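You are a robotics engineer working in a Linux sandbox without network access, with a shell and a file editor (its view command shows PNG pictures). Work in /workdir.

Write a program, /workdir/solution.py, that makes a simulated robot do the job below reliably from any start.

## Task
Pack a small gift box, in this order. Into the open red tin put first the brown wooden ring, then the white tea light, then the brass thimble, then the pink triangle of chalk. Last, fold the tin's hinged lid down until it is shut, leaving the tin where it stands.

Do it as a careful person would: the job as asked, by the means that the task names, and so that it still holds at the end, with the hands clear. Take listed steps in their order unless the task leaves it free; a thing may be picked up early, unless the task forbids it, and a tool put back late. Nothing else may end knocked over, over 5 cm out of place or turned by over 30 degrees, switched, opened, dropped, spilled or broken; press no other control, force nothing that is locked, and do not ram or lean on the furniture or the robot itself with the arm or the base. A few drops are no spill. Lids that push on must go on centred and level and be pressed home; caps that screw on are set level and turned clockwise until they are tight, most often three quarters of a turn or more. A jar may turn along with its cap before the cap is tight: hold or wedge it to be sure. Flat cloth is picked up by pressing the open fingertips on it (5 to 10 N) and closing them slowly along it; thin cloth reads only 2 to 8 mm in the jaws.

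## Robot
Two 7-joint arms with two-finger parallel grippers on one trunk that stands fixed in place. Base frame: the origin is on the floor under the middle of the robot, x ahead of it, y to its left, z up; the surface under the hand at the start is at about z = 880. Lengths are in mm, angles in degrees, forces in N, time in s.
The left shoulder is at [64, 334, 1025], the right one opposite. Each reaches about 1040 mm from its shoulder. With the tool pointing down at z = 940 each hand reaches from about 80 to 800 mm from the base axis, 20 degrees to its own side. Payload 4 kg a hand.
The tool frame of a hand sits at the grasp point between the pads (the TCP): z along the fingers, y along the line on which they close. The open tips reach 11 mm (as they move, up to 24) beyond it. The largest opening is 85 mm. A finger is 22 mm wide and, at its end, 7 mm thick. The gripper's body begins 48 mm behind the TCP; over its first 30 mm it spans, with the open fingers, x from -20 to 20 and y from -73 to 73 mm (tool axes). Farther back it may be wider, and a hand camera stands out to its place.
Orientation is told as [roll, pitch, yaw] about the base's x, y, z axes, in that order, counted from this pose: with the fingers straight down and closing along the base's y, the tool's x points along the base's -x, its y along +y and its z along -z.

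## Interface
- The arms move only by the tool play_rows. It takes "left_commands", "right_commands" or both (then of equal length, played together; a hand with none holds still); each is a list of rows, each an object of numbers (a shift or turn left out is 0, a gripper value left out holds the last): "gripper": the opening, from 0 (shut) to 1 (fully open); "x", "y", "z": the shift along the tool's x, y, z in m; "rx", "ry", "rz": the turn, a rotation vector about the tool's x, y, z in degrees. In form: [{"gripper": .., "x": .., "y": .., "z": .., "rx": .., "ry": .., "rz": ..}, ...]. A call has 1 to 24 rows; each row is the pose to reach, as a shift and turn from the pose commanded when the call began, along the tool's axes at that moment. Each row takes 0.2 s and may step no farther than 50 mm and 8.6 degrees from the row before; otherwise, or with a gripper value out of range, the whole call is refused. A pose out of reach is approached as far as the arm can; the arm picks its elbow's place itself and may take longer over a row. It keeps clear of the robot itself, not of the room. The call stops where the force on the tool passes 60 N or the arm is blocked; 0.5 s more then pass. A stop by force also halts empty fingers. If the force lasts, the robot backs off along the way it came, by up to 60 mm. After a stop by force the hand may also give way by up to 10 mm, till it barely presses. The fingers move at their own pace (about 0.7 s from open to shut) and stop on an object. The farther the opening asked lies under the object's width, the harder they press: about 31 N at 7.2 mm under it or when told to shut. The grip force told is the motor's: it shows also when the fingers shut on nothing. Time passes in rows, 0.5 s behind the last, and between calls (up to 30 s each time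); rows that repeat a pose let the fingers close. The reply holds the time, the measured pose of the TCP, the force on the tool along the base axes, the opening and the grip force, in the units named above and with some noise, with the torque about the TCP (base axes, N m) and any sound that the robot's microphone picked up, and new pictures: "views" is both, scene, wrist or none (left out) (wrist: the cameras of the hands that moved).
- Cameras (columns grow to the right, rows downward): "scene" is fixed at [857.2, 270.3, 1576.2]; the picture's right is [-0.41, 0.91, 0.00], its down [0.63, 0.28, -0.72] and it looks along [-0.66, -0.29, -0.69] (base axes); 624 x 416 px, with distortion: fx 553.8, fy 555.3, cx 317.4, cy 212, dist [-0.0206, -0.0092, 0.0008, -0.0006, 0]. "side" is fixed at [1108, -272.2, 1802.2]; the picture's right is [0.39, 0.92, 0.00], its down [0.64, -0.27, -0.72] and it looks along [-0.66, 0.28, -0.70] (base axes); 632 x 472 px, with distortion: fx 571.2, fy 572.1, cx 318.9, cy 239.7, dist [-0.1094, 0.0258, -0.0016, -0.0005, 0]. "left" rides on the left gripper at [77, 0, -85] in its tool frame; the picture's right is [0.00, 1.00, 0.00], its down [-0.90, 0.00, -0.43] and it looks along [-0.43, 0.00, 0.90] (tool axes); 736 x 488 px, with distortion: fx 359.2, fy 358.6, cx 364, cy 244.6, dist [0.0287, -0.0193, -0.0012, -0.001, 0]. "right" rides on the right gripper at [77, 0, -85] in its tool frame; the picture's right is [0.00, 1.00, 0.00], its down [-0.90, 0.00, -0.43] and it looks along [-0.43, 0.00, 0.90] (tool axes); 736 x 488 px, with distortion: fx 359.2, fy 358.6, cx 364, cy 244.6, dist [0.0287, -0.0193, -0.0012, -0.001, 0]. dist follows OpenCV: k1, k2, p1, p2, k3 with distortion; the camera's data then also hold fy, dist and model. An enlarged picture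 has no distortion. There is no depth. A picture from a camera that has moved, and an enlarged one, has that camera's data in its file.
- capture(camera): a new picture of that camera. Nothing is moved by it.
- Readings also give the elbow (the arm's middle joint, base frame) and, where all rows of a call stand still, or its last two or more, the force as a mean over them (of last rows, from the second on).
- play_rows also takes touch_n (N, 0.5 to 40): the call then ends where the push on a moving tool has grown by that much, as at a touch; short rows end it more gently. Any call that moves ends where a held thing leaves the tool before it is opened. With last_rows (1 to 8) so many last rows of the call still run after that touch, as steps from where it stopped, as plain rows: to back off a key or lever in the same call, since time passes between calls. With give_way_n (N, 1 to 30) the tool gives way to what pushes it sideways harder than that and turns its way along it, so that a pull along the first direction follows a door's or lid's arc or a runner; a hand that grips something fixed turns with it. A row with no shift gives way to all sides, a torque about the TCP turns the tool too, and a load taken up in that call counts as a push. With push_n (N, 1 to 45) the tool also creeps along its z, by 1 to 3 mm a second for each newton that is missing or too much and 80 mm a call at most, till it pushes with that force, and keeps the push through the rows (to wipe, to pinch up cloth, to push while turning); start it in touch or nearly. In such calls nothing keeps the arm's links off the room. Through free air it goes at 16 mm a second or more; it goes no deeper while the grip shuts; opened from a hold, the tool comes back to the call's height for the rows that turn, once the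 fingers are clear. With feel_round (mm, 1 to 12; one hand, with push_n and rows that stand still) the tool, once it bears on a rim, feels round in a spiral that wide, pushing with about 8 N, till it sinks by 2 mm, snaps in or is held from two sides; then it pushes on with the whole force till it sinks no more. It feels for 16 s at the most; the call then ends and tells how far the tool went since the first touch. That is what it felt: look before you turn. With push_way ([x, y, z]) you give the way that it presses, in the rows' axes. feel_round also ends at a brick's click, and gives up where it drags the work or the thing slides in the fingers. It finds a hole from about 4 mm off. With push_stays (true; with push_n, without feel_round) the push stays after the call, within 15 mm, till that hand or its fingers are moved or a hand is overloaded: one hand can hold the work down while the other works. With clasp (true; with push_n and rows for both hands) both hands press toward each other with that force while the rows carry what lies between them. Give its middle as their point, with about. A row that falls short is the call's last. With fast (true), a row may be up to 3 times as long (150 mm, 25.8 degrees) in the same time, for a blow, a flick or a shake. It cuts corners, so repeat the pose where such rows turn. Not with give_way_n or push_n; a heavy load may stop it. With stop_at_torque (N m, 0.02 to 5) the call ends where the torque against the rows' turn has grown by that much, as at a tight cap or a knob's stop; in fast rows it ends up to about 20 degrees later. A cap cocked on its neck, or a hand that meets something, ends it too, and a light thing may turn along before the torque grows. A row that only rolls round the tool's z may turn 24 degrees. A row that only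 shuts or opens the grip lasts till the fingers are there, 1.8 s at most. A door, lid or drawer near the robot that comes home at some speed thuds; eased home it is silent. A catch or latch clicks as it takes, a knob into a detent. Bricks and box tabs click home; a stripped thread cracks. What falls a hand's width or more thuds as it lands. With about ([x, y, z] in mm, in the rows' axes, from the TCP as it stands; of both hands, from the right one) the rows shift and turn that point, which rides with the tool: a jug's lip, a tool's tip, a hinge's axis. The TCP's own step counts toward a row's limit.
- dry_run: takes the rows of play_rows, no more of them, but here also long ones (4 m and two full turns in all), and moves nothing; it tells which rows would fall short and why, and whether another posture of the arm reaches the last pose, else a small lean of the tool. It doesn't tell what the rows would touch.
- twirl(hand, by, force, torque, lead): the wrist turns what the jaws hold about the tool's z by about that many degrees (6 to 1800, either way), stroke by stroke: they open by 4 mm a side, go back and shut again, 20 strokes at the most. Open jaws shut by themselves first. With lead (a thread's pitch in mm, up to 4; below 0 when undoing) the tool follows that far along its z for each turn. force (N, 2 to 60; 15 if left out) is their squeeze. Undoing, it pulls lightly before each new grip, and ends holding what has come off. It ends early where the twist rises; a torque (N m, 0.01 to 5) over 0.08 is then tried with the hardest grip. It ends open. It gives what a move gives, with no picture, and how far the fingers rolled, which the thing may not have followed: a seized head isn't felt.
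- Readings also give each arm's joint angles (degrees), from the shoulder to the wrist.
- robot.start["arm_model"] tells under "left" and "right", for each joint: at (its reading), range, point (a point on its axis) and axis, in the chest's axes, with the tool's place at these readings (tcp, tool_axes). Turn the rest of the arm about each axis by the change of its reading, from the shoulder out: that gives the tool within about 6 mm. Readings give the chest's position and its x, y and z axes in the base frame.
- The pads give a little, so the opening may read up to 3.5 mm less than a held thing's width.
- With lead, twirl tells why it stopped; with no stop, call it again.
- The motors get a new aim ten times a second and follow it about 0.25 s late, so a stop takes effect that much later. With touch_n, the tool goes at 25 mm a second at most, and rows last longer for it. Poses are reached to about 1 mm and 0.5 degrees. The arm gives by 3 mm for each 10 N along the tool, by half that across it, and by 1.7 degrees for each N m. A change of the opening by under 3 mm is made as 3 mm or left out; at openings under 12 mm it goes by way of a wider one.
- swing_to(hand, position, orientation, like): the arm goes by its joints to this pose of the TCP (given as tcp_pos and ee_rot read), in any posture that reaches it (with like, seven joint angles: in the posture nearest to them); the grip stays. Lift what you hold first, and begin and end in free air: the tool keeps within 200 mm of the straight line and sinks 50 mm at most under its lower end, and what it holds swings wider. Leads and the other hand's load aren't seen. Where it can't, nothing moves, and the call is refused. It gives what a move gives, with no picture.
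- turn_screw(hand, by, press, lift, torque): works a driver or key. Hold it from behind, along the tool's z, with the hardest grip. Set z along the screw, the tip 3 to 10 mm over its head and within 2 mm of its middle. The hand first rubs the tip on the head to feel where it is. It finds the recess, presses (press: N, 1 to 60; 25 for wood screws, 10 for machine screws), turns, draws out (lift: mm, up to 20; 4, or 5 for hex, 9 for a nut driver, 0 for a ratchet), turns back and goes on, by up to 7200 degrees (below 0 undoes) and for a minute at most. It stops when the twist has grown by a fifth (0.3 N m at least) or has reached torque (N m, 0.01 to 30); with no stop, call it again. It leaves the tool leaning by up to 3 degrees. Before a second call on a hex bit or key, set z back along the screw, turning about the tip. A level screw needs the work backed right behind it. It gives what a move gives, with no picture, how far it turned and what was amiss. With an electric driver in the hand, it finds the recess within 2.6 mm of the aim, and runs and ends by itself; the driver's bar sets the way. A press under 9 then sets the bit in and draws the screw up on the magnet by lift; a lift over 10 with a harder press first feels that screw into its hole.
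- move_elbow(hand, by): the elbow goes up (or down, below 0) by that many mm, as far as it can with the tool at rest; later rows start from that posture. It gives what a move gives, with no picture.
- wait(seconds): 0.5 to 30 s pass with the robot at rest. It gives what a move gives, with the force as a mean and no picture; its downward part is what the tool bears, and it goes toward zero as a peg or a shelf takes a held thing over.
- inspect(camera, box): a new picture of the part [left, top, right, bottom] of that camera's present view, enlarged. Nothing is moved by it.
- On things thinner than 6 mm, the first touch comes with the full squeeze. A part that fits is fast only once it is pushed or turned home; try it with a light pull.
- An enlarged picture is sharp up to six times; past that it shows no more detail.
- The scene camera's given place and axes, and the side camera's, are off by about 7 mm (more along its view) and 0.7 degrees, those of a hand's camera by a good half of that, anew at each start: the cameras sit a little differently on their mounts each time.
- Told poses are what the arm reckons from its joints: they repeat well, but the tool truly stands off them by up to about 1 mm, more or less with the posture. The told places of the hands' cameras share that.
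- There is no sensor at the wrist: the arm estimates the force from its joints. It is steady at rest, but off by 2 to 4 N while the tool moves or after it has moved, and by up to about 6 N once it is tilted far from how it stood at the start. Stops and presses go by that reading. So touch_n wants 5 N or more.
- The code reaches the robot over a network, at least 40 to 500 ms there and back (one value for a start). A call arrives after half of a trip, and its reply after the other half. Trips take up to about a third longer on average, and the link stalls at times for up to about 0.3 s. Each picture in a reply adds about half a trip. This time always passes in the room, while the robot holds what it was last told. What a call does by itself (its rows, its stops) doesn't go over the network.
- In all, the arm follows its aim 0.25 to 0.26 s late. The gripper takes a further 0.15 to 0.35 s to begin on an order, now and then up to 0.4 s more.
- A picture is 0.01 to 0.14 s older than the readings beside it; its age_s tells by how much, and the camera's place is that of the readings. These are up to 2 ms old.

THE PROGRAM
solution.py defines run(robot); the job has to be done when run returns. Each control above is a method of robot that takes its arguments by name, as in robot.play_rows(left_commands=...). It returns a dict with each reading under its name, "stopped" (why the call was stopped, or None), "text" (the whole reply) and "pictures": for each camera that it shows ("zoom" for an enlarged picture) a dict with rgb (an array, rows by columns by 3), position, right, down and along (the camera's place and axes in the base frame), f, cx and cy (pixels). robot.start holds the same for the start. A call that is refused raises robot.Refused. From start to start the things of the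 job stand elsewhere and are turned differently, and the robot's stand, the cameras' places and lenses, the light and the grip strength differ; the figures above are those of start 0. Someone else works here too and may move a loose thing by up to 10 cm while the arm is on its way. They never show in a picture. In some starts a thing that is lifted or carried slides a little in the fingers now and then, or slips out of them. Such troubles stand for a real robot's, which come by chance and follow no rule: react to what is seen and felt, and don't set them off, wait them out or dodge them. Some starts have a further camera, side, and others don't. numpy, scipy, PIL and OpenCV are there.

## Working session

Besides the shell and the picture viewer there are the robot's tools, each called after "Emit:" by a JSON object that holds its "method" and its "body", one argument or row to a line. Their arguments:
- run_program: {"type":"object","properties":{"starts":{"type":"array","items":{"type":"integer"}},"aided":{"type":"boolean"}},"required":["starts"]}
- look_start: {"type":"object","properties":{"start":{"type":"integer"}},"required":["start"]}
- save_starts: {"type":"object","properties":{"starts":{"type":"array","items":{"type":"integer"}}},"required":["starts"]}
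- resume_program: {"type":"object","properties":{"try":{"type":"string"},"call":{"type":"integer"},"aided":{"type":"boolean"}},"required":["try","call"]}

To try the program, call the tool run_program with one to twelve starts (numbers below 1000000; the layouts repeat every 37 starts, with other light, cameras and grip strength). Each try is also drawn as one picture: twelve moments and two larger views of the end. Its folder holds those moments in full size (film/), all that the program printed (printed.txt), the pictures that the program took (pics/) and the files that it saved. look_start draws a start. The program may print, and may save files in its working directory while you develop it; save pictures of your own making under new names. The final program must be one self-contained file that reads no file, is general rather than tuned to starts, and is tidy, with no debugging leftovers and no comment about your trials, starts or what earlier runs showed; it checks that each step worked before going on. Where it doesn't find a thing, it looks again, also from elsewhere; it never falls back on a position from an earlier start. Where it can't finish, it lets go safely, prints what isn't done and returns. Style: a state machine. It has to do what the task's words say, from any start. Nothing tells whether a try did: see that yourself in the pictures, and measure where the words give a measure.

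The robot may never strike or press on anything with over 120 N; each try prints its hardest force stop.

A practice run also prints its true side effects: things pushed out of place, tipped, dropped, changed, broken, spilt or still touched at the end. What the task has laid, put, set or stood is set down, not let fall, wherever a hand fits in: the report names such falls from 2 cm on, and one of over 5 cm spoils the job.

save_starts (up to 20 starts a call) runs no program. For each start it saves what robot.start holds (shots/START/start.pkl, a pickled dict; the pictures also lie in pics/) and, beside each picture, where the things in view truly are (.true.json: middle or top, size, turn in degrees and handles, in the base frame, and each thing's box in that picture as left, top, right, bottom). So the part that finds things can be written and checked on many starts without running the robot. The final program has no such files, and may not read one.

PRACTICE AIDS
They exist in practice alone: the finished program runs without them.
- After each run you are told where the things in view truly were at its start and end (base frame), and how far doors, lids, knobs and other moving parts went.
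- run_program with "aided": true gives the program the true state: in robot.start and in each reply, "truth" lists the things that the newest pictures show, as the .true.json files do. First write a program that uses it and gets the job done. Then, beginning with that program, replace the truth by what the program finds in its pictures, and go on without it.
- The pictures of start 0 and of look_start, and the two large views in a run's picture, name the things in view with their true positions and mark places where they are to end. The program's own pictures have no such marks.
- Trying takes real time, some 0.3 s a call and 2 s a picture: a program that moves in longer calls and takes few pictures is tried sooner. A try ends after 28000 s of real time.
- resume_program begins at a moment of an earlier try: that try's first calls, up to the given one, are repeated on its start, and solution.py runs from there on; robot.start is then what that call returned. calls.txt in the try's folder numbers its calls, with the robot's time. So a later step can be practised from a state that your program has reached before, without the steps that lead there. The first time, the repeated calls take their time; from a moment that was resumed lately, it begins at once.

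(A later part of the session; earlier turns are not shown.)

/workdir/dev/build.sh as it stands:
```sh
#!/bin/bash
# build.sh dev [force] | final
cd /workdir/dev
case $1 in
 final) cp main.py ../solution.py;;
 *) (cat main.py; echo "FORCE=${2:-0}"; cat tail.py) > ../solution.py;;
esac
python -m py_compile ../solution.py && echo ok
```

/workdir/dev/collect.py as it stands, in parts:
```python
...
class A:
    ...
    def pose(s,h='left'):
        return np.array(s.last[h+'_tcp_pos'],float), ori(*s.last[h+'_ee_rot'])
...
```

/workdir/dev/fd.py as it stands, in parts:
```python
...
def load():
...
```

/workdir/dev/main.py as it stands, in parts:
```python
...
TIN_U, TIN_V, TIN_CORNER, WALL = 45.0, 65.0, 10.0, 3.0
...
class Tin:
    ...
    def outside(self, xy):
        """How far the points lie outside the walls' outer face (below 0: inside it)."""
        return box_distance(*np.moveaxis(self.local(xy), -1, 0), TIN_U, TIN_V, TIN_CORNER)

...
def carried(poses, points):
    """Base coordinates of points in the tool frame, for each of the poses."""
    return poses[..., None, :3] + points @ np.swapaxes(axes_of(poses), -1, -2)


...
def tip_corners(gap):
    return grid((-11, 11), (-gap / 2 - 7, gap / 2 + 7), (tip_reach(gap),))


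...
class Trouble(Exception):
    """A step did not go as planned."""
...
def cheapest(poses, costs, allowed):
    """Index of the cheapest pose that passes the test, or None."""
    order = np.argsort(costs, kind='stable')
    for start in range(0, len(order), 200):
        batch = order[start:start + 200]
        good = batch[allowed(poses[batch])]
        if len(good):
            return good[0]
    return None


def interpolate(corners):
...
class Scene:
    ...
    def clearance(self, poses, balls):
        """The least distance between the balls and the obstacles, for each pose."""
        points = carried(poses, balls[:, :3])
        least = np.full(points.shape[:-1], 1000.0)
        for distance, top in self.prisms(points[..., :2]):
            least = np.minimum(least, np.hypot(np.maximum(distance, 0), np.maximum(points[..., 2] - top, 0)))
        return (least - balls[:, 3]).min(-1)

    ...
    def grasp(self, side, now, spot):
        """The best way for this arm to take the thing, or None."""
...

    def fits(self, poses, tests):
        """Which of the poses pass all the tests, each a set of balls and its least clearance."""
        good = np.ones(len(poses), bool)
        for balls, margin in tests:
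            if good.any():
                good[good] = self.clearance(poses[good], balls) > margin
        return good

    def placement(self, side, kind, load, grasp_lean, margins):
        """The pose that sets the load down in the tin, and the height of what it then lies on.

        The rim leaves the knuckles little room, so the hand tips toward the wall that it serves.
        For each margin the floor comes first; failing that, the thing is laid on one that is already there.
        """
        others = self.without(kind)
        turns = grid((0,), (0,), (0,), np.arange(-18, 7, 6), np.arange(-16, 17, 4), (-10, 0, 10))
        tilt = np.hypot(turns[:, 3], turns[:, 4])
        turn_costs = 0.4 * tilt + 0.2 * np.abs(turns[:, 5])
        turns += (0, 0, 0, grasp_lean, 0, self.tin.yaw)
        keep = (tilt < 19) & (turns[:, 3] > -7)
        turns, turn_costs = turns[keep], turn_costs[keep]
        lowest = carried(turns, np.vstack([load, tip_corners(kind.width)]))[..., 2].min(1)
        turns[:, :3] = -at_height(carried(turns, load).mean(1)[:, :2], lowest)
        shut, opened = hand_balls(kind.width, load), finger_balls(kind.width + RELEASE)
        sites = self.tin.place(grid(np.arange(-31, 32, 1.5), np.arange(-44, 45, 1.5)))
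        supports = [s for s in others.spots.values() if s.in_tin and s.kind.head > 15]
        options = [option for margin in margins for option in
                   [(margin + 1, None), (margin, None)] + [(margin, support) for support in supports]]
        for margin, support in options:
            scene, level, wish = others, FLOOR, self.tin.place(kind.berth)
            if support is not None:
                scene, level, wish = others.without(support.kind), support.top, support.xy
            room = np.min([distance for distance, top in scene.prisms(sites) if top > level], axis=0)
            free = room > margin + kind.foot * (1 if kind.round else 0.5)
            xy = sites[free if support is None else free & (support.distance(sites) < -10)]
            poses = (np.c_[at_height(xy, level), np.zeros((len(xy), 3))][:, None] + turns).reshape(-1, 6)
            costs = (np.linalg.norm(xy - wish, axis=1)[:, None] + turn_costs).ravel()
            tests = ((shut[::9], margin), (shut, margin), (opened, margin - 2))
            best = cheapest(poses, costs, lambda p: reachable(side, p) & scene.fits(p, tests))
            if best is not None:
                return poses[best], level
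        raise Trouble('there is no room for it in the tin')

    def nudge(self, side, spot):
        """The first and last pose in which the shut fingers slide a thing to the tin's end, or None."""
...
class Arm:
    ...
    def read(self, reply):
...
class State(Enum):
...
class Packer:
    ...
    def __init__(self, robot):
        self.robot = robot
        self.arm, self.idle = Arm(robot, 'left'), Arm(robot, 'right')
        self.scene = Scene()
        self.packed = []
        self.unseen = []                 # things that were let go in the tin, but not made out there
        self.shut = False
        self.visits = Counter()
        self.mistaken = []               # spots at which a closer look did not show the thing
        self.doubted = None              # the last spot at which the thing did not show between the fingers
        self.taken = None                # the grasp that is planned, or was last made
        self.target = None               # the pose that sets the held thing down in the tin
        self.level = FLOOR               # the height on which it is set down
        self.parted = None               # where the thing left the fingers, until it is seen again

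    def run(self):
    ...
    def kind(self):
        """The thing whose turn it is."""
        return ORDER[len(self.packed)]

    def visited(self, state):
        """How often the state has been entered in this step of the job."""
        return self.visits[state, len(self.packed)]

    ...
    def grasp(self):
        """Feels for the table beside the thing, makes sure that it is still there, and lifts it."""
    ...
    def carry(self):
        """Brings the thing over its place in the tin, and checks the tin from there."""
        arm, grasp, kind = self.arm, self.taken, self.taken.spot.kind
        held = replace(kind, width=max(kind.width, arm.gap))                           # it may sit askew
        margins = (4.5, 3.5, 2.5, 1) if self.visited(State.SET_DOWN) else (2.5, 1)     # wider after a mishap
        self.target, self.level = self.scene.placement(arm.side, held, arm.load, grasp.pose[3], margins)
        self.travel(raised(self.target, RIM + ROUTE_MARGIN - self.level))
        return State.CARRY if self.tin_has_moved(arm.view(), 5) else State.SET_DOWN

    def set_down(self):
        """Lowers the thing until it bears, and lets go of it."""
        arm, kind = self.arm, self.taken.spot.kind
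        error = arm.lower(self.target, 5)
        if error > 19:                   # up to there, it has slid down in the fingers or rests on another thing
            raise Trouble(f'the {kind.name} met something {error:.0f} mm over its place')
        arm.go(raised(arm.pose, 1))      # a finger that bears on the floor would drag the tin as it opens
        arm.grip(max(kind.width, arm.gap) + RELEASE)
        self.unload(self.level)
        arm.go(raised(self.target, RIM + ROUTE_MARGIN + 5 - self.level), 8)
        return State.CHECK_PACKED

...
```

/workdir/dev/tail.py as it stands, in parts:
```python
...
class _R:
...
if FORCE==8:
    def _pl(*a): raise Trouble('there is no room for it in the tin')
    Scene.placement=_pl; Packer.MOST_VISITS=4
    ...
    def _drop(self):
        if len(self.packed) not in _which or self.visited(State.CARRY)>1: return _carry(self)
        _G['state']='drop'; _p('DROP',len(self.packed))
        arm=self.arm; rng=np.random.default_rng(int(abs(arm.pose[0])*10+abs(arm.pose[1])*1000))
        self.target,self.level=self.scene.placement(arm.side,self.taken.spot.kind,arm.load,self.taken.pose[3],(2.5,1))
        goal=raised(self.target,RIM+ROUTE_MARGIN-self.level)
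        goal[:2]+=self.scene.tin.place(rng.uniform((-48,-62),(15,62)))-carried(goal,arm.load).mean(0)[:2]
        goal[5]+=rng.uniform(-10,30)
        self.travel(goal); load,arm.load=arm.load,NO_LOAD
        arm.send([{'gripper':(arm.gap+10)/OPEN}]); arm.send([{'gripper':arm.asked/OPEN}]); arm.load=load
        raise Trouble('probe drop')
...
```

Emit:
{"method": "run_program", "body": {
  "starts": [214,218,219,220,221,222,223,224],
  "aided": true
}}

```text
start 214: the program ran to its end; ended at 902 s after 510 calls; force stops 0; side effects: none; picture: runs/034_start214/film.png
truly, at the start (base frame, mm): cedar ring middle [255.0, -48.0, 885.0], turned 124.0 degrees; red hinged tin top [450.0, 0.0, 884.0], turned -90.0 degrees; tea light middle [433.0, -120.0, 887.0], turned 80.0 degrees; thimble middle [267.0, 172.0, 890.0], turned -25.0 degrees; tailors chalk middle [357.0, 186.0, 883.0], turned 135.0 degrees; red hinged tin lid middle [501.0, 0.0, 988.0], turned to 92.0 degrees (shut 0.0, open 105.0); striped tea towel middle [449.0, -310.0, 881.0], its own corners [[669.0, -446.0, 881.0], [641.0, -146.0, 881.0], [239.0, -180.0, 881.0], [268.0, -480.0, 881.0]], 100% lying open; red hinged tin middle [450.0, 0.0, 910.0], turned -90.0 degrees; folded hand towel middle [788.0, -277.0, 966.0], its own corners [[709.0, -388.0, 985.0], [685.0, -378.0, 978.0], [881.0, -381.0, 963.0], [863.0, -385.0, 971.0]], 19% lying open; folded hand towel middle [787.0, -273.0, 932.0], turned 90.0 degrees
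truly, at the end (base frame, mm): cedar ring middle [434.0, 40.0, 889.0], turned -30.0 degrees; red hinged tin top [451.0, 2.0, 884.0], turned -90.0 degrees; tea light middle [463.0, -1.0, 891.0], turned -170.0 degrees; thimble middle [427.0, -3.0, 894.0], turned -158.0 degrees; tailors chalk middle [359.0, 191.0, 883.0], turned 135.0 degrees; red hinged tin lid middle [502.0, 1.0, 988.0], turned to 92.1 degrees (shut 0.0, open 105.0); ironing press plug middle [255.0, -560.0, 928.0], turned 90.0 degrees; striped tea towel middle [449.0, -310.0, 881.0], its own corners [[669.0, -446.0, 881.0], [641.0, -146.0, 881.0], [239.0, -180.0, 881.0], [268.0, -480.0, 881.0]], 100% lying open; ironing press cord middle [497.0, -550.0, 895.0]
truly, parts that move: red hinged tin lid turns from 0 (shut) to 105 (open) degrees: 92 at the start, 92 to 92.1 on the way, 92.1 at the end
CARRY: probe drop
SET_DOWN: the pink chalk met something 45 mm over its place
SET_DOWN: the pink chalk met something 45 mm over its place
SET_DOWN: the pink chalk met something 45 mm over its place
SET_DOWN: the pink chalk met something 46 mm over its place
SET_DOWN: the pink chalk met something 44 mm over its place
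SET_DOWN: the pink chalk met something 45 mm over its place
SET_DOWN: the pink chalk met something 46 mm over its place
SET_DOWN: the pink chalk met something 46 mm over its place
SET_DOWN: the pink chalk met something 45 mm over its place
SET_DOWN: the pink chalk met something 44 mm over its place
SET_DOWN: the pink chalk met something 45 mm over its place
SET_DOWN: the pink chalk met something 46 mm over its place
SET_DOWN: the pink chalk met something 45 mm over its place
SET_DOWN: the pink chalk met something 45 mm over its place
SET_DOWN: the pink chalk met something 45 mm over its place
Not done: the pink chalk is not in the tin.
Not done: the lid is not shut.

start 218: the program ran to its end; ended at 276 s after 153 calls; force stops 0; side effects: none; picture: runs/034_start218/film.png
truly, at the start (base frame, mm): cedar ring middle [274.0, -154.0, 885.0], turned 12.0 degrees; red hinged tin top [500.0, -50.0, 884.0], turned -90.0 degrees; tea light middle [393.0, -4.0, 887.0], turned 99.0 degrees; thimble middle [456.0, 110.0, 890.0], turned 101.0 degrees; tailors chalk middle [388.0, 146.0, 883.0], turned -26.0 degrees; red hinged tin lid middle [551.0, -50.0, 988.0], turned to 92.0 degrees (shut 0.0, open 105.0); red hinged tin middle [500.0, -50.0, 910.0], turned -90.0 degrees; striped tea towel middle [500.0, -360.0, 881.0], its own corners [[720.0, -496.0, 881.0], [691.0, -196.0, 881.0], [289.0, -230.0, 881.0], [318.0, -530.0, 881.0]], 100% lying open
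truly, at the end (base frame, mm): cedar ring middle [483.0, -13.0, 889.0], turned -146.0 degrees; tea light middle [511.0, -69.0, 891.0], turned 66.0 degrees; thimble middle [527.0, -21.0, 894.0], turned 4.0 degrees; tailors chalk middle [489.0, -29.0, 897.0], turned -119.0 degrees; red hinged tin lid middle [499.0, -49.0, 943.0], turned to -0.0 degrees (shut 0.0, open 105.0); ironing press plug middle [305.0, -610.0, 928.0], turned 90.0 degrees; striped tea towel middle [500.0, -360.0, 881.0], its own corners [[720.0, -496.0, 881.0], [691.0, -196.0, 881.0], [289.0, -230.0, 881.0], [318.0, -530.0, 881.0]], 100% lying open
truly, parts that move: red hinged tin lid turns from 0 (shut) to 105 (open) degrees: 92 at the start, -0 to 92 on the way, -0 at the end
CARRY: probe drop
GRASP: the thing slipped out of the fingers
All four things are in the tin, and its lid is shut.

start 219: the program ran to its end; ended at 225 s after 130 calls; force stops 0; side effects: none; picture: runs/034_start219/film.png
truly, at the start (base frame, mm): cedar ring middle [232.0, 110.0, 885.0], turned -176.0 degrees; red hinged tin top [450.0, 0.0, 884.0], turned -90.0 degrees; tea light middle [481.0, 180.0, 887.0], turned -35.0 degrees; thimble middle [371.0, 74.0, 890.0], turned 30.0 degrees; tailors chalk middle [561.0, 213.0, 883.0], turned -61.0 degrees; red hinged tin lid middle [501.0, 0.0, 988.0], turned to 92.0 degrees (shut 0.0, open 105.0); red hinged tin middle [450.0, 0.0, 910.0], turned -90.0 degrees; striped tea towel middle [450.0, -310.0, 881.0], its own corners [[670.0, -446.0, 881.0], [641.0, -146.0, 881.0], [239.0, -180.0, 881.0], [268.0, -480.0, 881.0]], 100% lying open
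truly, at the end (base frame, mm): cedar ring middle [434.0, 39.0, 889.0], turned 58.0 degrees; tea light middle [441.0, 2.0, 897.0], turned -104.0 degrees; thimble middle [478.0, 28.0, 894.0], turned -1.0 degrees; tailors chalk middle [444.0, -31.0, 893.0], turned -123.0 degrees; red hinged tin lid middle [449.0, 1.0, 943.0], turned to -0.0 degrees (shut 0.0, open 105.0); ironing press plug middle [255.0, -560.0, 928.0], turned 90.0 degrees; striped tea towel middle [450.0, -310.0, 881.0], its own corners [[670.0, -446.0, 881.0], [641.0, -146.0, 881.0], [239.0, -180.0, 881.0], [268.0, -480.0, 881.0]], 100% lying open; ironing press cord middle [497.0, -550.0, 895.0]
truly, parts that move: red hinged tin lid turns from 0 (shut) to 105 (open) degrees: 92 at the start, -0 to 92 on the way, -0 at the end
CARRY: probe drop
All four things are in the tin, and its lid is shut.

start 220: the program ran to its end; ended at 277 s after 125 calls; force stops 0; side effects: none; picture: runs/034_start220/film.png
truly, at the start (base frame, mm): cedar ring middle [388.0, -91.0, 885.0], turned 151.0 degrees; red hinged tin top [500.0, -100.0, 884.0], turned -90.0 degrees; tea light middle [496.0, 116.0, 887.0], turned 101.0 degrees; thimble middle [430.0, 64.0, 890.0], turned -122.0 degrees; tailors chalk middle [324.0, 85.0, 883.0], turned 28.0 degrees; red hinged tin lid middle [551.0, -100.0, 988.0], turned to 92.0 degrees (shut 0.0, open 105.0); red hinged tin middle [500.0, -100.0, 910.0], turned -90.0 degrees; striped tea towel middle [499.0, -410.0, 881.0], its own corners [[719.0, -546.0, 881.0], [691.0, -246.0, 881.0], [289.0, -280.0, 881.0], [318.0, -580.0, 881.0]], 100% lying open
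truly, at the end (base frame, mm): cedar ring middle [487.0, -62.0, 889.0], turned -13.0 degrees; tea light middle [479.0, -70.0, 901.0], turned 45.0 degrees; thimble middle [528.0, -72.0, 894.0], turned 149.0 degrees; tailors chalk middle [498.0, -128.0, 887.0], turned 1.0 degrees; red hinged tin lid middle [499.0, -100.0, 943.0], turned to -0.0 degrees (shut 0.0, open 105.0); ironing press plug middle [305.0, -660.0, 928.0], turned 90.0 degrees; striped tea towel middle [499.0, -410.0, 881.0], its own corners [[719.0, -546.0, 881.0], [691.0, -246.0, 881.0], [289.0, -280.0, 881.0], [318.0, -580.0, 881.0]], 100% lying open
truly, parts that move: red hinged tin lid turns from 0 (shut) to 105 (open) degrees: 92 at the start, -0 to 92 on the way, -0 at the end
CARRY: probe drop
All four things are in the tin, and its lid is shut.

start 221: the program ran to its end; ended at 247 s after 147 calls; force stops 0; side effects: none; picture: runs/034_start221/film.png
truly, at the start (base frame, mm): cedar ring middle [352.0, -40.0, 885.0], turned -73.0 degrees; red hinged tin top [450.0, 0.0, 884.0], turned -90.0 degrees; tea light middle [514.0, 153.0, 887.0], turned -138.0 degrees; thimble middle [417.0, 159.0, 890.0], turned -103.0 degrees; tailors chalk middle [267.0, -75.0, 883.0], turned 144.0 degrees; red hinged tin lid middle [501.0, 0.0, 988.0], turned to 92.0 degrees (shut 0.0, open 105.0); red hinged tin middle [450.0, 0.0, 910.0], turned -90.0 degrees; striped tea towel middle [449.0, -310.0, 881.0], its own corners [[669.0, -446.0, 881.0], [641.0, -146.0, 881.0], [239.0, -180.0, 881.0], [268.0, -480.0, 881.0]], 100% lying open
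truly, at the end (base frame, mm): cedar ring middle [435.0, 37.0, 889.0], turned 78.0 degrees; tea light middle [445.0, -22.0, 891.0], turned -154.0 degrees; thimble middle [477.0, 30.0, 894.0], turned -173.0 degrees; tailors chalk middle [427.0, 20.0, 897.0], turned 119.0 degrees; red hinged tin lid middle [449.0, 1.0, 943.0], turned to -0.0 degrees (shut 0.0, open 105.0); ironing press plug middle [255.0, -560.0, 928.0], turned 90.0 degrees; striped tea towel middle [449.0, -310.0, 881.0], its own corners [[669.0, -446.0, 881.0], [641.0, -146.0, 881.0], [239.0, -180.0, 881.0], [268.0, -480.0, 881.0]], 100% lying open; ironing press cord middle [497.0, -550.0, 895.0]
truly, parts that move: red hinged tin lid turns from 0 (shut) to 105 (open) degrees: 92 at the start, -0 to 92 on the way, -0 at the end
GRASP: the thing slipped out of the fingers
CARRY: probe drop
All four things are in the tin, and its lid is shut.

start 222: the program ran to its end; ended at 252 s after 129 calls; force stops 0; side effects: none; picture: runs/034_start222/film.png
truly, at the start (base frame, mm): cedar ring middle [346.0, 26.0, 885.0], turned 47.0 degrees; red hinged tin top [500.0, 0.0, 884.0], turned -90.0 degrees; tea light middle [467.0, 144.0, 887.0], turned 13.0 degrees; thimble middle [389.0, 203.0, 890.0], turned -153.0 degrees; tailors chalk middle [327.0, -65.0, 883.0], turned -49.0 degrees; red hinged tin lid middle [551.0, 0.0, 988.0], turned to 92.0 degrees (shut 0.0, open 105.0); red hinged tin middle [500.0, 0.0, 910.0], turned -90.0 degrees; striped tea towel middle [500.0, -310.0, 881.0], its own corners [[720.0, -446.0, 881.0], [691.0, -146.0, 881.0], [289.0, -180.0, 881.0], [318.0, -480.0, 881.0]], 100% lying open
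truly, at the end (base frame, mm): cedar ring middle [484.0, 39.0, 889.0], turned -109.0 degrees; red hinged tin top [500.0, 1.0, 884.0], turned -90.0 degrees; tea light middle [511.0, -2.0, 891.0], turned -104.0 degrees; thimble middle [477.0, -3.0, 894.0], turned 85.0 degrees; tailors chalk middle [512.0, -8.0, 902.0], turned -108.0 degrees; red hinged tin lid middle [499.0, 1.0, 943.0], turned to -0.0 degrees (shut 0.0, open 105.0); ironing press plug middle [305.0, -560.0, 928.0], turned 90.0 degrees; striped tea towel middle [500.0, -310.0, 881.0], its own corners [[720.0, -446.0, 881.0], [691.0, -146.0, 881.0], [289.0, -180.0, 881.0], [318.0, -480.0, 881.0]], 100% lying open
truly, parts that move: red hinged tin lid turns from 0 (shut) to 105 (open) degrees: 92 at the start, -0 to 92 on the way, -0 at the end
CARRY: probe drop
All four things are in the tin, and its lid is shut.

start 223: the program ran to its end; ended at 1210 s after 544 calls; force stops 0; side effects: none; picture: runs/034_start223/film.png
truly, at the start (base frame, mm): cedar ring middle [237.0, -154.0, 885.0], turned -141.0 degrees; red hinged tin top [450.0, -50.0, 884.0], turned -90.0 degrees; tea light middle [552.0, -46.0, 887.0], turned 120.0 degrees; thimble middle [335.0, -153.0, 890.0], turned 105.0 degrees; tailors chalk middle [364.0, 39.0, 883.0], turned 157.0 degrees; red hinged tin lid middle [501.0, -50.0, 988.0], turned to 92.0 degrees (shut 0.0, open 105.0); red hinged tin middle [450.0, -50.0, 910.0], turned -90.0 degrees; striped tea towel middle [449.0, -360.0, 881.0], its own corners [[669.0, -496.0, 881.0], [641.0, -196.0, 881.0], [239.0, -230.0, 881.0], [268.0, -530.0, 881.0]], 100% lying open; folded hand towel middle [788.0, -327.0, 966.0], its own corners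 [[709.0, -438.0, 985.0], [685.0, -428.0, 978.0], [881.0, -431.0, 963.0], [863.0, -435.0, 971.0]], 19% lying open
truly, at the end (base frame, mm): cedar ring middle [434.0, -12.0, 889.0], turned 38.0 degrees; red hinged tin top [451.0, -50.0, 884.0], turned -90.0 degrees; tea light middle [473.0, -37.0, 891.0], turned -66.0 degrees; thimble middle [441.0, -56.0, 894.0], turned -25.0 degrees; tailors chalk middle [368.0, 39.0, 883.0], turned 164.0 degrees; red hinged tin lid middle [502.0, -50.0, 988.0], turned to 92.1 degrees (shut 0.0, open 105.0); ironing press plug middle [255.0, -610.0, 928.0], turned 90.0 degrees; striped tea towel middle [449.0, -360.0, 881.0], its own corners [[669.0, -496.0, 881.0], [641.0, -196.0, 881.0], [239.0, -230.0, 881.0], [268.0, -530.0, 881.0]], 100% lying open; ironing press cord middle [497.0, -600.0, 895.0]
truly, parts that move: red hinged tin lid turns from 0 (shut) to 105 (open) degrees: 92 at the start, 92 to 92.1 on the way, 92.1 at the end
CARRY: probe drop
SET_DOWN: the pink chalk met something 44 mm over its place
SET_DOWN: the pink chalk met something 44 mm over its place
SET_DOWN: the pink chalk met something 46 mm over its place
SET_DOWN: the pink chalk met something 45 mm over its place
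SET_DOWN: the pink chalk met something 45 mm over its place
SET_DOWN: the pink chalk met something 44 mm over its place
SET_DOWN: the pink chalk met something 44 mm over its place
SET_DOWN: the pink chalk met something 43 mm over its place
SET_DOWN: the pink chalk met something 45 mm over its place
SET_DOWN: the pink chalk met something 43 mm over its place
SET_DOWN: the pink chalk met something 43 mm over its place
SET_DOWN: the pink chalk met something 44 mm over its place
SET_DOWN: the pink chalk met something 44 mm over its place
SET_DOWN: the pink chalk met something 46 mm over its place
SET_DOWN: the pink chalk met something 44 mm over its place
Not done: the pink chalk is not in the tin.
Not done: the lid is not shut.

start 224: the program ran to its end; ended at 694 s after 408 calls; force stops 0; side effects: none; picture: runs/034_start224/film.png
truly, at the start (base frame, mm): cedar ring middle [452.0, -114.0, 885.0], turned -105.0 degrees; red hinged tin top [500.0, 0.0, 884.0], turned -90.0 degrees; tea light middle [350.0, 38.0, 887.0], turned 58.0 degrees; thimble middle [366.0, -120.0, 890.0], turned -16.0 degrees; tailors chalk middle [385.0, 205.0, 883.0], turned -136.0 degrees; red hinged tin lid middle [551.0, 0.0, 988.0], turned to 92.0 degrees (shut 0.0, open 105.0); red hinged tin middle [500.0, 0.0, 910.0], turned -90.0 degrees; striped tea towel middle [499.0, -310.0, 881.0], its own corners [[719.0, -446.0, 881.0], [691.0, -146.0, 881.0], [289.0, -180.0, 881.0], [318.0, -480.0, 881.0]], 100% lying open
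truly, at the end (base frame, mm): cedar ring middle [486.0, 37.0, 889.0], turned 144.0 degrees; red hinged tin top [503.0, 3.0, 884.0], turned -90.0 degrees; tea light middle [526.0, 48.0, 902.0], turned -7.0 degrees; thimble middle [524.0, 18.0, 894.0], turned -64.0 degrees; tailors chalk middle [508.0, -35.0, 887.0], turned -117.0 degrees; red hinged tin lid middle [502.0, 3.0, 943.0], turned to -0.0 degrees (shut 0.0, open 105.0); ironing press plug middle [305.0, -560.0, 928.0], turned 90.0 degrees; striped tea towel middle [499.0, -310.0, 881.0], its own corners [[719.0, -446.0, 881.0], [691.0, -146.0, 881.0], [289.0, -180.0, 881.0], [318.0, -480.0, 881.0]], 100% lying open
truly, parts that move: red hinged tin lid turns from 0 (shut) to 105 (open) degrees: 92 at the start, -0 to 92.1 on the way, -0 at the end
CARRY: probe drop
SET_DOWN: the brass thimble met something 33 mm over its place
SET_DOWN: the brass thimble met something 27 mm over its place
SET_DOWN: the brass thimble met something 27 mm over its place
START_AFRESH: the left arm fell short
SET_DOWN: the brass thimble met something 20 mm over its place
CARRY: the thing slipped out of the fingers
SET_DOWN: the brass thimble met something 21 mm over its place
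SET_DOWN: the brass thimble met something 21 mm over its place
SET_DOWN: the brass thimble met something 20 mm over its place
Not certain: the white tea light was let go in the tin, and then seen neither there nor elsewhere.
```

```bash
cd /workdir/runs/034_start214; ls | head -20; grep -n "SET_DOWN 3" log.txt | head -3; n=$(grep -n "SET_DOWN 3" log.txt | head -1 | cut -d: -f1); sed -n "$((n-45)),$((n+22))p" log.txt | cut -c1-230
```

```text
calls.txt
film
film.png
log.txt
pics
printed.txt
s000_find_tin_left.pkl
s001_calibrate_left.pkl
s002_calibrate_left.pkl
s003_calibrate_left.pkl
s004_calibrate_left.pkl
s005_locate_left.pkl
s006_locate_left.pkl
s007_approach_left.pkl
s008_grasp_left.pkl
s009_carry_left.pkl
s010_check_packed_left.pkl
s011_make_room_left.pkl
s012_locate_left.pkl
s013_locate_left.pkl
210: 200.7 SET_DOWN 3 tin [449.1   3.5   0.1  91.9]
252: 249.3 SET_DOWN 3 tin [449.1   3.5   0.1  91.9]
293: 299.3 SET_DOWN 3 tin [449.1   3.5   0.1  91.9]
 152.2      fit [451.    3.1   0.2  91.8] 0.86
 152.2 SET_DOWN 2 tin [449.8   3.1  -0.   91.8]
 155.8    l 13 {'touch_n': 6.0} [429.6, -4.1, 929.8] [4.1, -1.9, -0.2] F [-0.3, 0.3, 0.5] gap 16.5 18.8 j [ 34  34 -18  84  15  66 125]  
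 158.6    l 9 {'touch_n': 6.0} [428.9, -4.1, 917.8] [4.0, -1.9, -0.2] F [-0.6, -1.1, -0.6] gap 16.5 18.5 j [ 34  34 -18  85  16  64 124] stopped in row 9 (left hand): TOUCH; the commanded pose now lies on the row's line, as far al
 159.4    l 1  [429.0, -4.2, 918.9] [4.0, -2.0, -0.2] F [-0.6, -1.1, -1.2] gap 16.5 19.1 j [ 34  34 -18  85  16  64 124]  
 160.7    l 1  [429.0, -4.2, 919.0] [4.0, -2.0, -0.2] F [-0.6, -1.3, -1.1] gap 23.2 0.1 j [ 34  34 -18  85  16  64 124]  
 163.6    l 10  [429.3, -3.8, 991.3] [3.9, -2.0, -0.2] F [0.4, -0.1, -1.3] gap 23.2 0.1 j [ 33  31 -19  78  14  75 126]  
 163.6 CHECK_PACKED 2 tin [449.8   3.1  -0.   91.8]
 167.6    l 16  [428.5, 62.1, 1012.5] [0.1, 10.2, 105.3] F [-2.3, 0.9, 0.3] gap 23.2 0.2 j [32 17  1 94 -8 62 47]  
 167.6    pic 23 left
 167.6      fit [449.1   3.5   0.1  91.9] 0.98
 167.6      see ring (array([431.8,  40.4]), 0, 884.0, 0.0) [0.76] (array([434.,  40.]), 889.0, 0, 'err', 2.2)
 167.6      see light (array([461.7,   0.2]), 0, 884.0, 0.0) [0.86] (array([462.,  -1.]), 891.0, 180, 'err', 1.2)
 167.6      see thimble (array([426.4,  -1.1]), -128, 884.0, 0.0) [0.93, 0.55] (array([427.,  -3.]), 894.0, 0, 'err', 2.0)
 167.6      see chalk (array([360.2, 193.5]), 226, 880.0, 0.0) [0.68] (array([361.7, 190.7]), 883.0, 0, 'err', 3.2)
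 167.6 CHOOSE 3 tin [449.1   3.5   0.1  91.9]
 167.6 LOCATE 3 tin [449.1   3.5   0.1  91.9]
 169.9    l 6  [360.0, 222.0, 1074.7] [-0.2, 0.2, 119.7] F [-1.9, 0.6, -1.8] gap 23.2 0.2 j [ 26   1   7 100   0  78  41]  
 169.9    pic 24 left
 169.9      fit [449.1   3.5   0.1  91.9] 0.0
 169.9      see chalk (array([361.4, 191.6]), 226, 880.0, 0.0) [0.87] (array([361.7, 190.7]), 883.0, 0, 'err', 0.9)
 174.8    l 4  [339.4, 254.6, 1066.1] [15.0, 9.5, 137.6] F [-0.9, 2.3, -0.4] gap 23.2 0.0 j [ 14  -1  18 107 -17  79  51]  
 174.8    pic 25 left
 174.8      fit [449.1   3.5   0.1  91.9] 0.0
 174.8      see chalk (array([361.6, 191.7]), 224, 880.0, 0.0) [0.89] (array([361.7, 190.7]), 883.0, 0, 'err', 1.0)
 174.8 APPROACH 3 tin [449.1   3.5   0.1  91.9]
 180.9    l 1  [339.3, 254.7, 1066.3] [15.0, 9.5, 137.6] F [-1.0, 2.4, -0.4] gap 56.0 0.0 j [ 14  -1  18 107 -17  79  51]  
 182.8    l 5  [357.7, 187.1, 942.7] [0.1, -0.3, 134.8] F [-0.8, 1.4, 0.1] gap 56.0 0.0 j [ 37  11  14 116  -3  54  23]  
 182.8    pic 26 left
 182.8      see chalk (array([361. , 192.2]), 224, 880.0, 0.0) [0.9] (array([361.7, 190.7]), 883.0, 0, 'err', 1.6)
 182.8      see chalk (array([361. , 192.2]), 224, 880.0, 0.0) [0.9] (array([361.7, 190.7]), 883.0, 0, 'err', 1.6)
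 182.8 GRASP 3 tin [449.1   3.5   0.1  91.9]
 184.0    l 1  [355.9, 187.3, 943.2] [0.1, -0.1, 134.1] F [-0.6, 1.6, -0.3] gap 56.0 0.1 j [ 37  10  14 116  -3  54  24]  
 186.3    l 8 {'touch_n': 6.0} [356.7, 188.0, 911.8] [0.2, 0.3, 134.7] F [-1.5, 1.6, -1.1] gap 56.0 0.1 j [ 36  13  13 120  -4  47  25]  
 188.9    l 9 {'touch_n': 6.0} [356.2, 187.7, 899.9] [-0.3, -0.1, 134.7] F [-2.9, 2.9, 0.0] gap 56.3 0.0 j [ 36  15  13 121  -4  45  24] stopped in row 9 (left hand): TOUCH; the commanded pose now lies on the row's line, as far al
 190.0    l 2  [356.0, 187.3, 903.4] [0.0, 0.2, 134.3] F [-2.2, 1.2, -1.4] gap 56.0 0.0 j [ 36  14  13 121  -4  46  25]  
 190.0    pic 27 left
 190.0      see chalk (array([361., 192.]), 224, 880.0, 0.0) [0.92] (array([361.7, 190.7]), 883.0, 0, 'err', 1.5)
 191.7    l 1  [356.0, 187.3, 903.2] [0.0, 0.1, 134.3] F [-2.3, 1.3, -1.2] gap 40.0 19.0 j [ 36  14  13 121  -4  46  25]  
 193.2    l 4  [356.4, 187.8, 935.0] [0.0, 0.2, 134.3] F [-3.6, -0.4, -1.4] gap 40.0 19.1 j [ 36  11  13 117  -3  52  24]  
 193.2 CARRY 3 tin [449.1   3.5   0.1  91.9]
 199.8    l 22  [430.8, 60.3, 978.4] [-11.8, 0.4, 3.4] F [-0.7, 2.4, -0.9] gap 40.0 18.6 j [ 18  21 -15  96  -5  57 147]  
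 200.7    l 1  [431.8, 56.0, 978.6] [-11.8, -0.3, 0.3] F [-1.1, 1.6, 0.3] gap 40.0 18.6 j [ 18  21 -16  96  -5  57 149]  
 200.7    pic 28 left
 200.7      fit [451.    1.6   0.2 104.9] 0.92
 200.7 SET_DOWN 3 tin [449.1   3.5   0.1  91.9]
 202.8    l 11 {'touch_n': 6.0} [431.4, 56.1, 966.0] [-11.7, -0.2, 0.3] F [-1.8, 0.2, 1.5] gap 40.0 18.6 j [ 18  22 -16  97  -4  55 150] stopped in row 5 (left hand): TOUCH; the commanded pose now lies on the row's line, as far al
 203.9    l 8 {'touch_n': 6.0} [431.6, 56.1, 965.9] [-11.7, -0.1, 0.2] F [-2.4, 0.0, 0.6] gap 40.0 18.9 j [ 18  22 -16  97  -4  56 150] stopped in row 2 (left hand): TOUCH; the commanded pose now lies on the row's line, as far alo
 205.1    l 8 {'touch_n': 6.0} [431.5, 56.1, 965.9] [-11.7, -0.1, 0.2] F [-2.1, -0.2, 0.9] gap 40.0 19.1 j [ 18  22 -17  97  -4  56 150] stopped in row 2 (left hand): TOUCH; the commanded pose now lies on the row's line, as far al
 205.1 RECOVER 3 tin [449.1   3.5   0.1  91.9]
 206.2    l 2  [430.5, 55.6, 985.1] [-11.7, -0.1, 0.2] F [-0.6, 0.4, -1.6] gap 40.0 18.8 j [ 17  21 -17  95  -4  59 149]  
 206.2 PUT_BACK 3 tin [449.1   3.5   0.1  91.9]
 211.3    l 22  [356.9, 188.2, 942.6] [0.2, 0.2, 134.4] F [0.7, 1.7, -1.4] gap 40.0 18.9 j [ 32  10   9 116  -2  54  23]  
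 212.2    l 1  [356.3, 187.2, 942.1] [0.2, 0.1, 134.2] F [1.3, 1.6, -1.3] gap 40.0 18.8 j [ 33  10   9 116  -2  54  23]  
 214.1    l 6 {'touch_n': 6.0} [356.8, 187.5, 915.5] [-0.2, 0.1, 134.7] F [-1.3, 0.5, -0.1] gap 40.0 19.1 j [ 35  13  12 119  -3  48  24]  
 216.7    l 9 {'touch_n': 6.0} [355.7, 188.2, 903.2] [-0.3, -0.3, 134.7] F [-1.7, 1.6, 0.2] gap 40.0 18.8 j [ 35  14  11 120  -3  46  24] stopped in row 9 (left hand): TOUCH; the commanded pose now lies on the row's line, as far a
 218.0    l 1  [355.8, 188.2, 903.1] [-0.3, -0.3, 134.7] F [-1.7, 1.7, -0.3] gap 56.0 0.1 j [ 35  14  11 120  -3  46  24]  
 219.9    l 6  [356.7, 187.5, 943.1] [0.1, -0.2, 134.7] F [-2.6, 1.1, -2.1] gap 56.0 0.1 j [ 35  10  11 116  -3  54  23]  
 219.9 CHOOSE 3 tin [449.1   3.5   0.1  91.9]
 219.9 LOCATE 3 tin [449.1   3.5   0.1  91.9]
 221.8    l 4  [344.5, 209.2, 1075.2] [0.1, 0.0, 134.8] F [-1.6, 0.5, -1.0] gap 56.0 0.1 j [ 34   0  11 101   0  79  23]  
 221.8    pic 29 left
 221.8      fit [449.1   3.5   0.1  91.9] 0.0
 221.8      see chalk (array([361.4, 193.1]), -134, 880.0, 0.0) [0.87] (array([361.7, 191.7]), 883.0, 0, 'err', 1.4)
 226.5    l 3  [297.1, 215.0, 1065.9] [-15.5, 9.8, 132.2] F [-0.1, 1.0, -2.7] gap 56.0 0.1 j [ 39 -15  -3 118  15  66   0]  
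 226.5    pic 30 left
 226.5      fit [449.1   3.5   0.1  91.9] 0.0
 226.5      see chalk (array([361.6, 192.9]), -134, 880.0, 0.0) [0.88] (array([361.7, 191.7]), 883.0, 0, 'err', 1.2)
```

```bash
cd /workdir/runs/034_start223; n=$(grep -n "SET_DOWN 3" log.txt | head -1 | cut -d: -f1); sed -n "$((n-10)),$((n+22))p" log.txt | cut -c1-230; cat /workdir/dev/mo.py
```

```text
 220.3    pic 27 left
 220.3      see chalk (array([366.5,  44.3]), 127, 880.0, 0.0) [0.93] (array([366.6,  45.2]), 883.0, 0, 'err', 0.9)
 222.5    l 1  [373.1, 45.6, 903.2] [0.2, 0.3, -83.1] F [0.4, -0.8, -0.6] gap 38.4 17.4 j [  64   26   31  104  -16   54 -123]  
 224.2    l 4  [373.1, 45.7, 934.2] [-0.2, 0.0, -82.6] F [0.5, 0.1, -1.2] gap 38.4 17.3 j [  65   24   32  102  -15   59 -125]  
 224.2 CARRY 3 tin [449.9 -48.9  -0.5  92.2]
 231.6    l 22  [400.0, 25.9, 978.6] [0.4, 19.0, 147.4] F [0.4, -1.1, 0.2] gap 38.4 17.0 j [ 48  12   4 110   3  40 -13]  
 236.9    l 22  [432.4, 4.0, 980.8] [-11.7, 0.4, 2.8] F [1.1, -0.2, -0.6] gap 38.4 17.7 j [ 16  26 -28  90   4  59 134]  
 238.0    l 1  [432.8, 4.9, 978.2] [-12.1, 0.2, -0.5] F [1.7, -1.2, -0.3] gap 38.4 17.3 j [ 15  27 -29  90   4  59 138]  
 238.0    pic 28 left
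 238.0      fit [451.1 -50.1  -0.7  94.2] 0.94
 238.0 SET_DOWN 3 tin [449.9 -48.9  -0.5  92.2]
 239.9    l 1  [432.4, 3.5, 978.3] [-11.8, -0.3, -0.5] F [2.4, -0.2, -1.6] gap 38.4 17.6 j [ 16  27 -29  90   4  58 137]  
 241.8    l 11 {'touch_n': 6.0} [432.7, 3.5, 965.6] [-11.8, -0.3, -0.4] F [1.2, -0.9, -0.2] gap 38.4 17.2 j [ 16  27 -29  91   5  56 137] stopped in row 5 (left hand): TOUCH; the commanded pose now lies on the row's line, as far a
 243.2    l 8 {'touch_n': 6.0} [433.2, 3.6, 965.4] [-11.8, -0.2, -0.4] F [1.0, -0.5, 0.0] gap 38.4 17.1 j [ 16  28 -29  91   5  57 137] stopped in row 2 (left hand): TOUCH; the commanded pose now lies on the row's line, as far alo
 244.7    l 8 {'touch_n': 6.0} [433.2, 3.7, 965.3] [-11.8, -0.1, -0.4] F [0.6, -0.8, 0.5] gap 38.4 17.4 j [ 16  28 -29  91   5  57 137] stopped in row 3 (left hand): TOUCH; the commanded pose now lies on the row's line, as far alo
 244.7 RECOVER 3 tin [449.9 -48.9  -0.5  92.2]
 246.0    l 2  [432.8, 3.4, 985.0] [-11.8, -0.2, -0.4] F [1.4, -0.2, -3.3] gap 38.4 17.6 j [ 16  26 -30  89   4  60 137]  
 246.0 PUT_BACK 3 tin [449.9 -48.9  -0.5  92.2]
 251.4    l 22  [400.8, 26.0, 979.1] [0.0, 18.3, 148.9] F [-0.4, -1.5, -0.7] gap 38.4 17.3 j [ 48  13   4 108   5  41 -16]  
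 256.6    l 21  [372.6, 45.0, 944.0] [-0.4, -0.1, -82.9] F [1.5, -0.6, 0.4] gap 38.4 17.4 j [  63   23   30  100  -13   60 -126]  
 258.9    l 7 {'touch_n': 6.0} [372.9, 45.7, 915.1] [0.2, -0.3, -82.9] F [0.2, -0.1, 0.4] gap 38.4 17.5 j [  63   25   29  104  -14   55 -125]  
 261.8    l 9 {'touch_n': 6.0} [373.2, 45.1, 903.1] [0.1, 0.1, -82.9] F [0.6, 0.6, 1.2] gap 38.4 17.7 j [  64   26   30  104  -16   54 -124] stopped in row 9 (left hand): TOUCH; the commanded pose now lies on the row's line, as fa
 263.4    l 1  [373.2, 45.1, 903.1] [0.1, 0.1, -82.9] F [0.7, 0.4, 0.7] gap 56.2 0.0 j [  64   26   30  104  -16   54 -124]  
 265.5    l 6  [373.3, 45.9, 942.9] [0.1, 0.0, -83.0] F [0.3, 0.5, -0.6] gap 56.2 0.0 j [  65   23   31  101  -13   60 -126]  
 265.5 CHOOSE 3 tin [449.9 -48.9  -0.5  92.2]
 265.5 LOCATE 3 tin [449.9 -48.9  -0.5  92.2]
 267.5    l 5  [367.2, 22.0, 1075.6] [0.1, 0.2, -89.8] F [0.9, -0.9, 0.2] gap 56.2 0.1 j [  66   18   30   81   -9   83 -126]  
 267.5    pic 29 left
 267.5      fit [450.7 -52.2  -0.7  92.5] 0.97
 267.5      see chalk (array([367.7,  45.1]), 127, 880.0, 0.0) [0.88] (array([367.5,  45.2]), 883.0, 0, 'err', 0.2)
 269.9    l 3  [337.4, -16.6, 1065.7] [15.0, 9.7, -87.9] F [-0.3, -1.6, -0.2] gap 56.2 0.0 j [  84   20   30   83    8   79 -148]  
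 269.9    pic 30 left
 269.9      fit [449.8 -51.9  -0.7  92.5] 0.97
import glob,pickle,numpy as np,cv2,main as M,sys
from PIL import Image
N=['cedar ring','tea light','thimble','tailors chalk']; tiles=[]
for spec in sys.argv[1:]:
    run,n,st,*ix=spec.split(':'); n=int(n)
    fs=[f for f in sorted(glob.glob(f'../runs/{run}/s*_{st}_*t.pkl')) if pickle.load(open(f,'rb'))['npacked']==n]
    for i in ix or ['0']:
        f=fs[int(i)]; d=pickle.load(open(f,'rb')); v=M.View(d['pic'],d['mount'],(),d['tint']); tin=M.Tin(**d['tin'])
        t=[x for x in d['truth'] if x['name']==N[n]]
        c=np.array(t[0]['centre'][:2],float) if t and st!='check_packed' else tin.xy
        print(run[4:],f.split('/')[-1][:4],t and (tin.local(np.array(t[0]['centre'][:2],float)).round().tolist(),t[0]['centre'][2],t[0]['tilt']))
        rgb,_=v.plan(d['pic']['rgb'],c,895,140,0.55); cv2.putText(rgb,run[9:]+' '+f.split('/')[-1][:4]+' '+N[n],(2,12),0,.4,(255,255,0),1); tiles.append(rgb)
tiles+=[0*tiles[0]]*(-len(tiles)%4)
Image.fromarray(np.vstack([np.hstack(tiles[i:i+4]) for i in range(0,len(tiles),4)])).save('mo.png')
```

```bash
cd /workdir/dev; python - <<'E'
import pickle,numpy as np,main as M
np.set_printoptions(precision=1,suppress=True)
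for f in ('../runs/034_start214/s028_carry_left.pkl','../runs/034_start223/s028_carry_left.pkl'):
    d=pickle.load(open(f,'rb')); tin=M.Tin(**d['tin'])
    pts=M.carried(d['pose'],d['load'])
    print('load outside:',np.sort(tin.outside(pts[:,:2]))[-5:],'tips',tin.outside(M.carried(d['pose'],M.tip_corners(40))[:,:2]))
E
python - <<'E'
s=open('/workdir/dev/main.py').read()
def rep(old,new):
    global s
    assert s.count(old)==1,old
    s=s.replace(old,new)
rep('''    def fits(self, poses, tests):
        """Which of the poses pass all the tests, each a set of balls and its least clearance."""
        good = np.ones(len(poses), bool)
''','''    def fits(self, poses, within, tests):
        """Which poses put these points within the tin's walls and pass all the tests (balls, least clearance)."""
        good = self.tin.outside(carried(poses, within)[..., :2]).max(-1) < -WALL
''')
rep('''    def placement(self, side, kind, load, grasp_lean, margins):
        """The pose that sets the load down in the tin, and the height of what it then lies on.
''','''    def placement(self, side, kind, load, grasp_lean, margins, shunned):
        """The pose that sets the load down in the tin and the height of what it then lies on, or None.
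''')
rep('''        lowest = carried(turns, np.vstack([load, tip_corners(kind.width)]))[..., 2].min(1)
''','''        within = np.vstack([load, tip_corners(kind.width)])
        lowest = carried(turns, within)[..., 2].min(1)
''')
rep('''        supports = [s for s in others.spots.values()''','''        for xy in shunned:
            sites = sites[np.linalg.norm(sites - xy, axis=1) > 12]
        supports = [s for s in others.spots.values()''')
rep('scene.fits(p, tests))','scene.fits(p, within, tests))')
rep('''        raise Trouble('there is no room for it in the tin')

    def nudge''','''        return None

    def nudge''')
rep('''        margins = (4.5, 3.5, 2.5, 1) if self.visited(State.SET_DOWN) else (2.5, 1)     # wider after a mishap
        self.target, self.level = self.scene.placement(arm.side, held, arm.load, grasp.pose[3], margins)
''','''        # After a mishap it keeps wider margins; after a second one it shuns the place, too.
        margins = (4.5, 3.5, 2.5, 1) if self.visited(State.SET_DOWN) else (2.5, 1)
        placement = self.scene.placement(arm.side, held, arm.load, grasp.pose[3], margins, self.blocked[1:])
        if placement is None:
            self.blocked.clear()
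            raise Trouble(f'there is no room for the {kind.name} in the tin')
        self.target, self.level = placement
''')
rep('''            raise Trouble(f'the {kind.name} met something''','''            self.blocked.append(carried(self.target, arm.load)[:, :2].mean(0))
            raise Trouble(f'the {kind.name} met something''')
rep('''        self.parted = None
        return State.MAKE_ROOM''','''        self.parted, self.blocked = None, []
        return State.MAKE_ROOM''')
rep('''        self.parted = None               # where''','''        self.blocked = []                # places in the tin at which the held thing did not get down
        self.parted = None               # where''')
open('/workdir/dev/main.py','w').write(s)
t=open('/workdir/dev/tail.py').read()
t=t.replace("self.taken.pose[3],(2.5,1))","self.taken.pose[3],(2.5,1),())").replace("def _pl(*a): raise Trouble('there is no room for it in the tin')","def _pl(*a): return None")
open('/workdir/dev/tail.py','w').write(t)
E
awk 'length>120' main.py; python mo.py 034_start224:1:check_packed:0 034_start224:2:check_packed:0 034_start214:2:check_packed 034_start223:2:check_packed; grep -n "SET_DOWN 2" ../runs/034_start224/log.txt | head -3; cat tpl.py
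```

```text
load outside: [-8.  -5.4 -4.1 -4.1  1.8] tips [-39.    9.5 -17.    9.4]
load outside: [-7.  -4.9 -3.1 -3.1  2.8] tips [-38.4  10.4 -16.4  10.4]
247: 180.5 SET_DOWN 2 tin [500.4   0.5   0.5  92.2]
289: 227.8 SET_DOWN 2 tin [500.4   0.5   0.5  92.2]
337: 280.6 SET_DOWN 2 tin [500.4   0.5   0.5  92.2]
import glob,pickle,time,numpy as np,main as M
from dataclasses import replace
np.set_printoptions(precision=1,suppress=True,linewidth=200)
K={k.name:k for k in M.ORDER}
for f in sorted(glob.glob('../runs/025_start1[12][13489]/s*_carry_left.pkl')):
    d=pickle.load(open(f,'rb')); kind=M.ORDER[d['npacked']]
    tin=M.Tin(**d['tin']); sc=M.Scene(tin,{K[n]:M.Spot(K[n],*v) for n,v in d['spots'].items()})
    L=d['load']; n=np.linalg.svd(L-L.mean(0))[2][2]; n*=np.sign(n[2]); lean=round(-np.degrees(np.arctan2(n[0],n[2])))
    lean=abs(lean); out=[]
    for m in ((2.5,1.0),(4.5,3.5,2.5,1.0)):
        t=time.process_time(); pose,level=sc.placement('left',kind,L,lean,m); t=time.process_time()-t
        pts=M.carried(pose,L)
        s2=sc if level==M.FLOOR else M.Scene(tin,{k:s for k,s in sc.spots.items() if s.top>level})
        out+=[tin.local(pts[:,:2].mean(0)),int(level),pose[3:],s2.clearance(pose[None],M.hand_balls(kind.width,L)),round(t,1),'|']
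    print(f[17:20],d['npacked'],*out)Traceback (most recent call last):
  File "/workdir/dev/mo.py", line 8, in <module>
    f=fs[int(i)]; d=pickle.load(open(f,'rb')); v=M.View(d['pic'],d['mount'],(),d['tint']); tin=M.Tin(**d['tin'])
      ~~^^^^^^^^
IndexError: list index out of range
```

View /workdir/dev/mo.png

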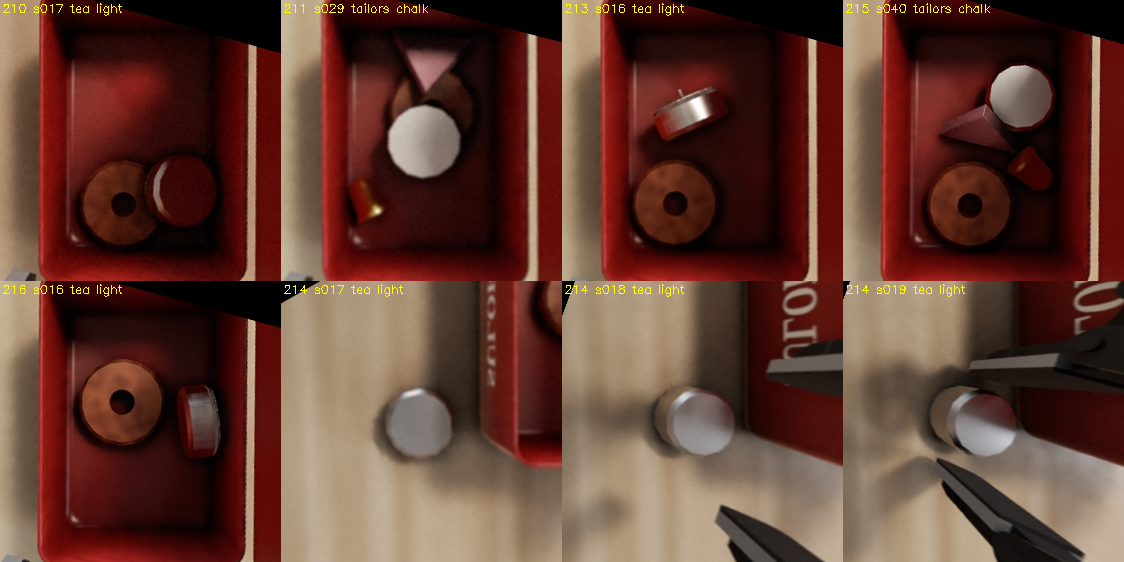

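```bash
cd /workdir/dev; python mo.py 034_start224:1:recover:0 034_start224:2:check_packed:0 034_start214:2:check_packed 034_start223:2:check_packed; ./build.sh dev 11
```

```text
start224 s016 ([23.0, 40.0], 903.0, 90)
start224 s091 ([21.0, 18.0], 894.0, 0)
start214 s023 ([-23.0, -6.0], 894.0, 0)
start223 s023 ([-10.0, -6.0], 894.0, 0)
ok
```

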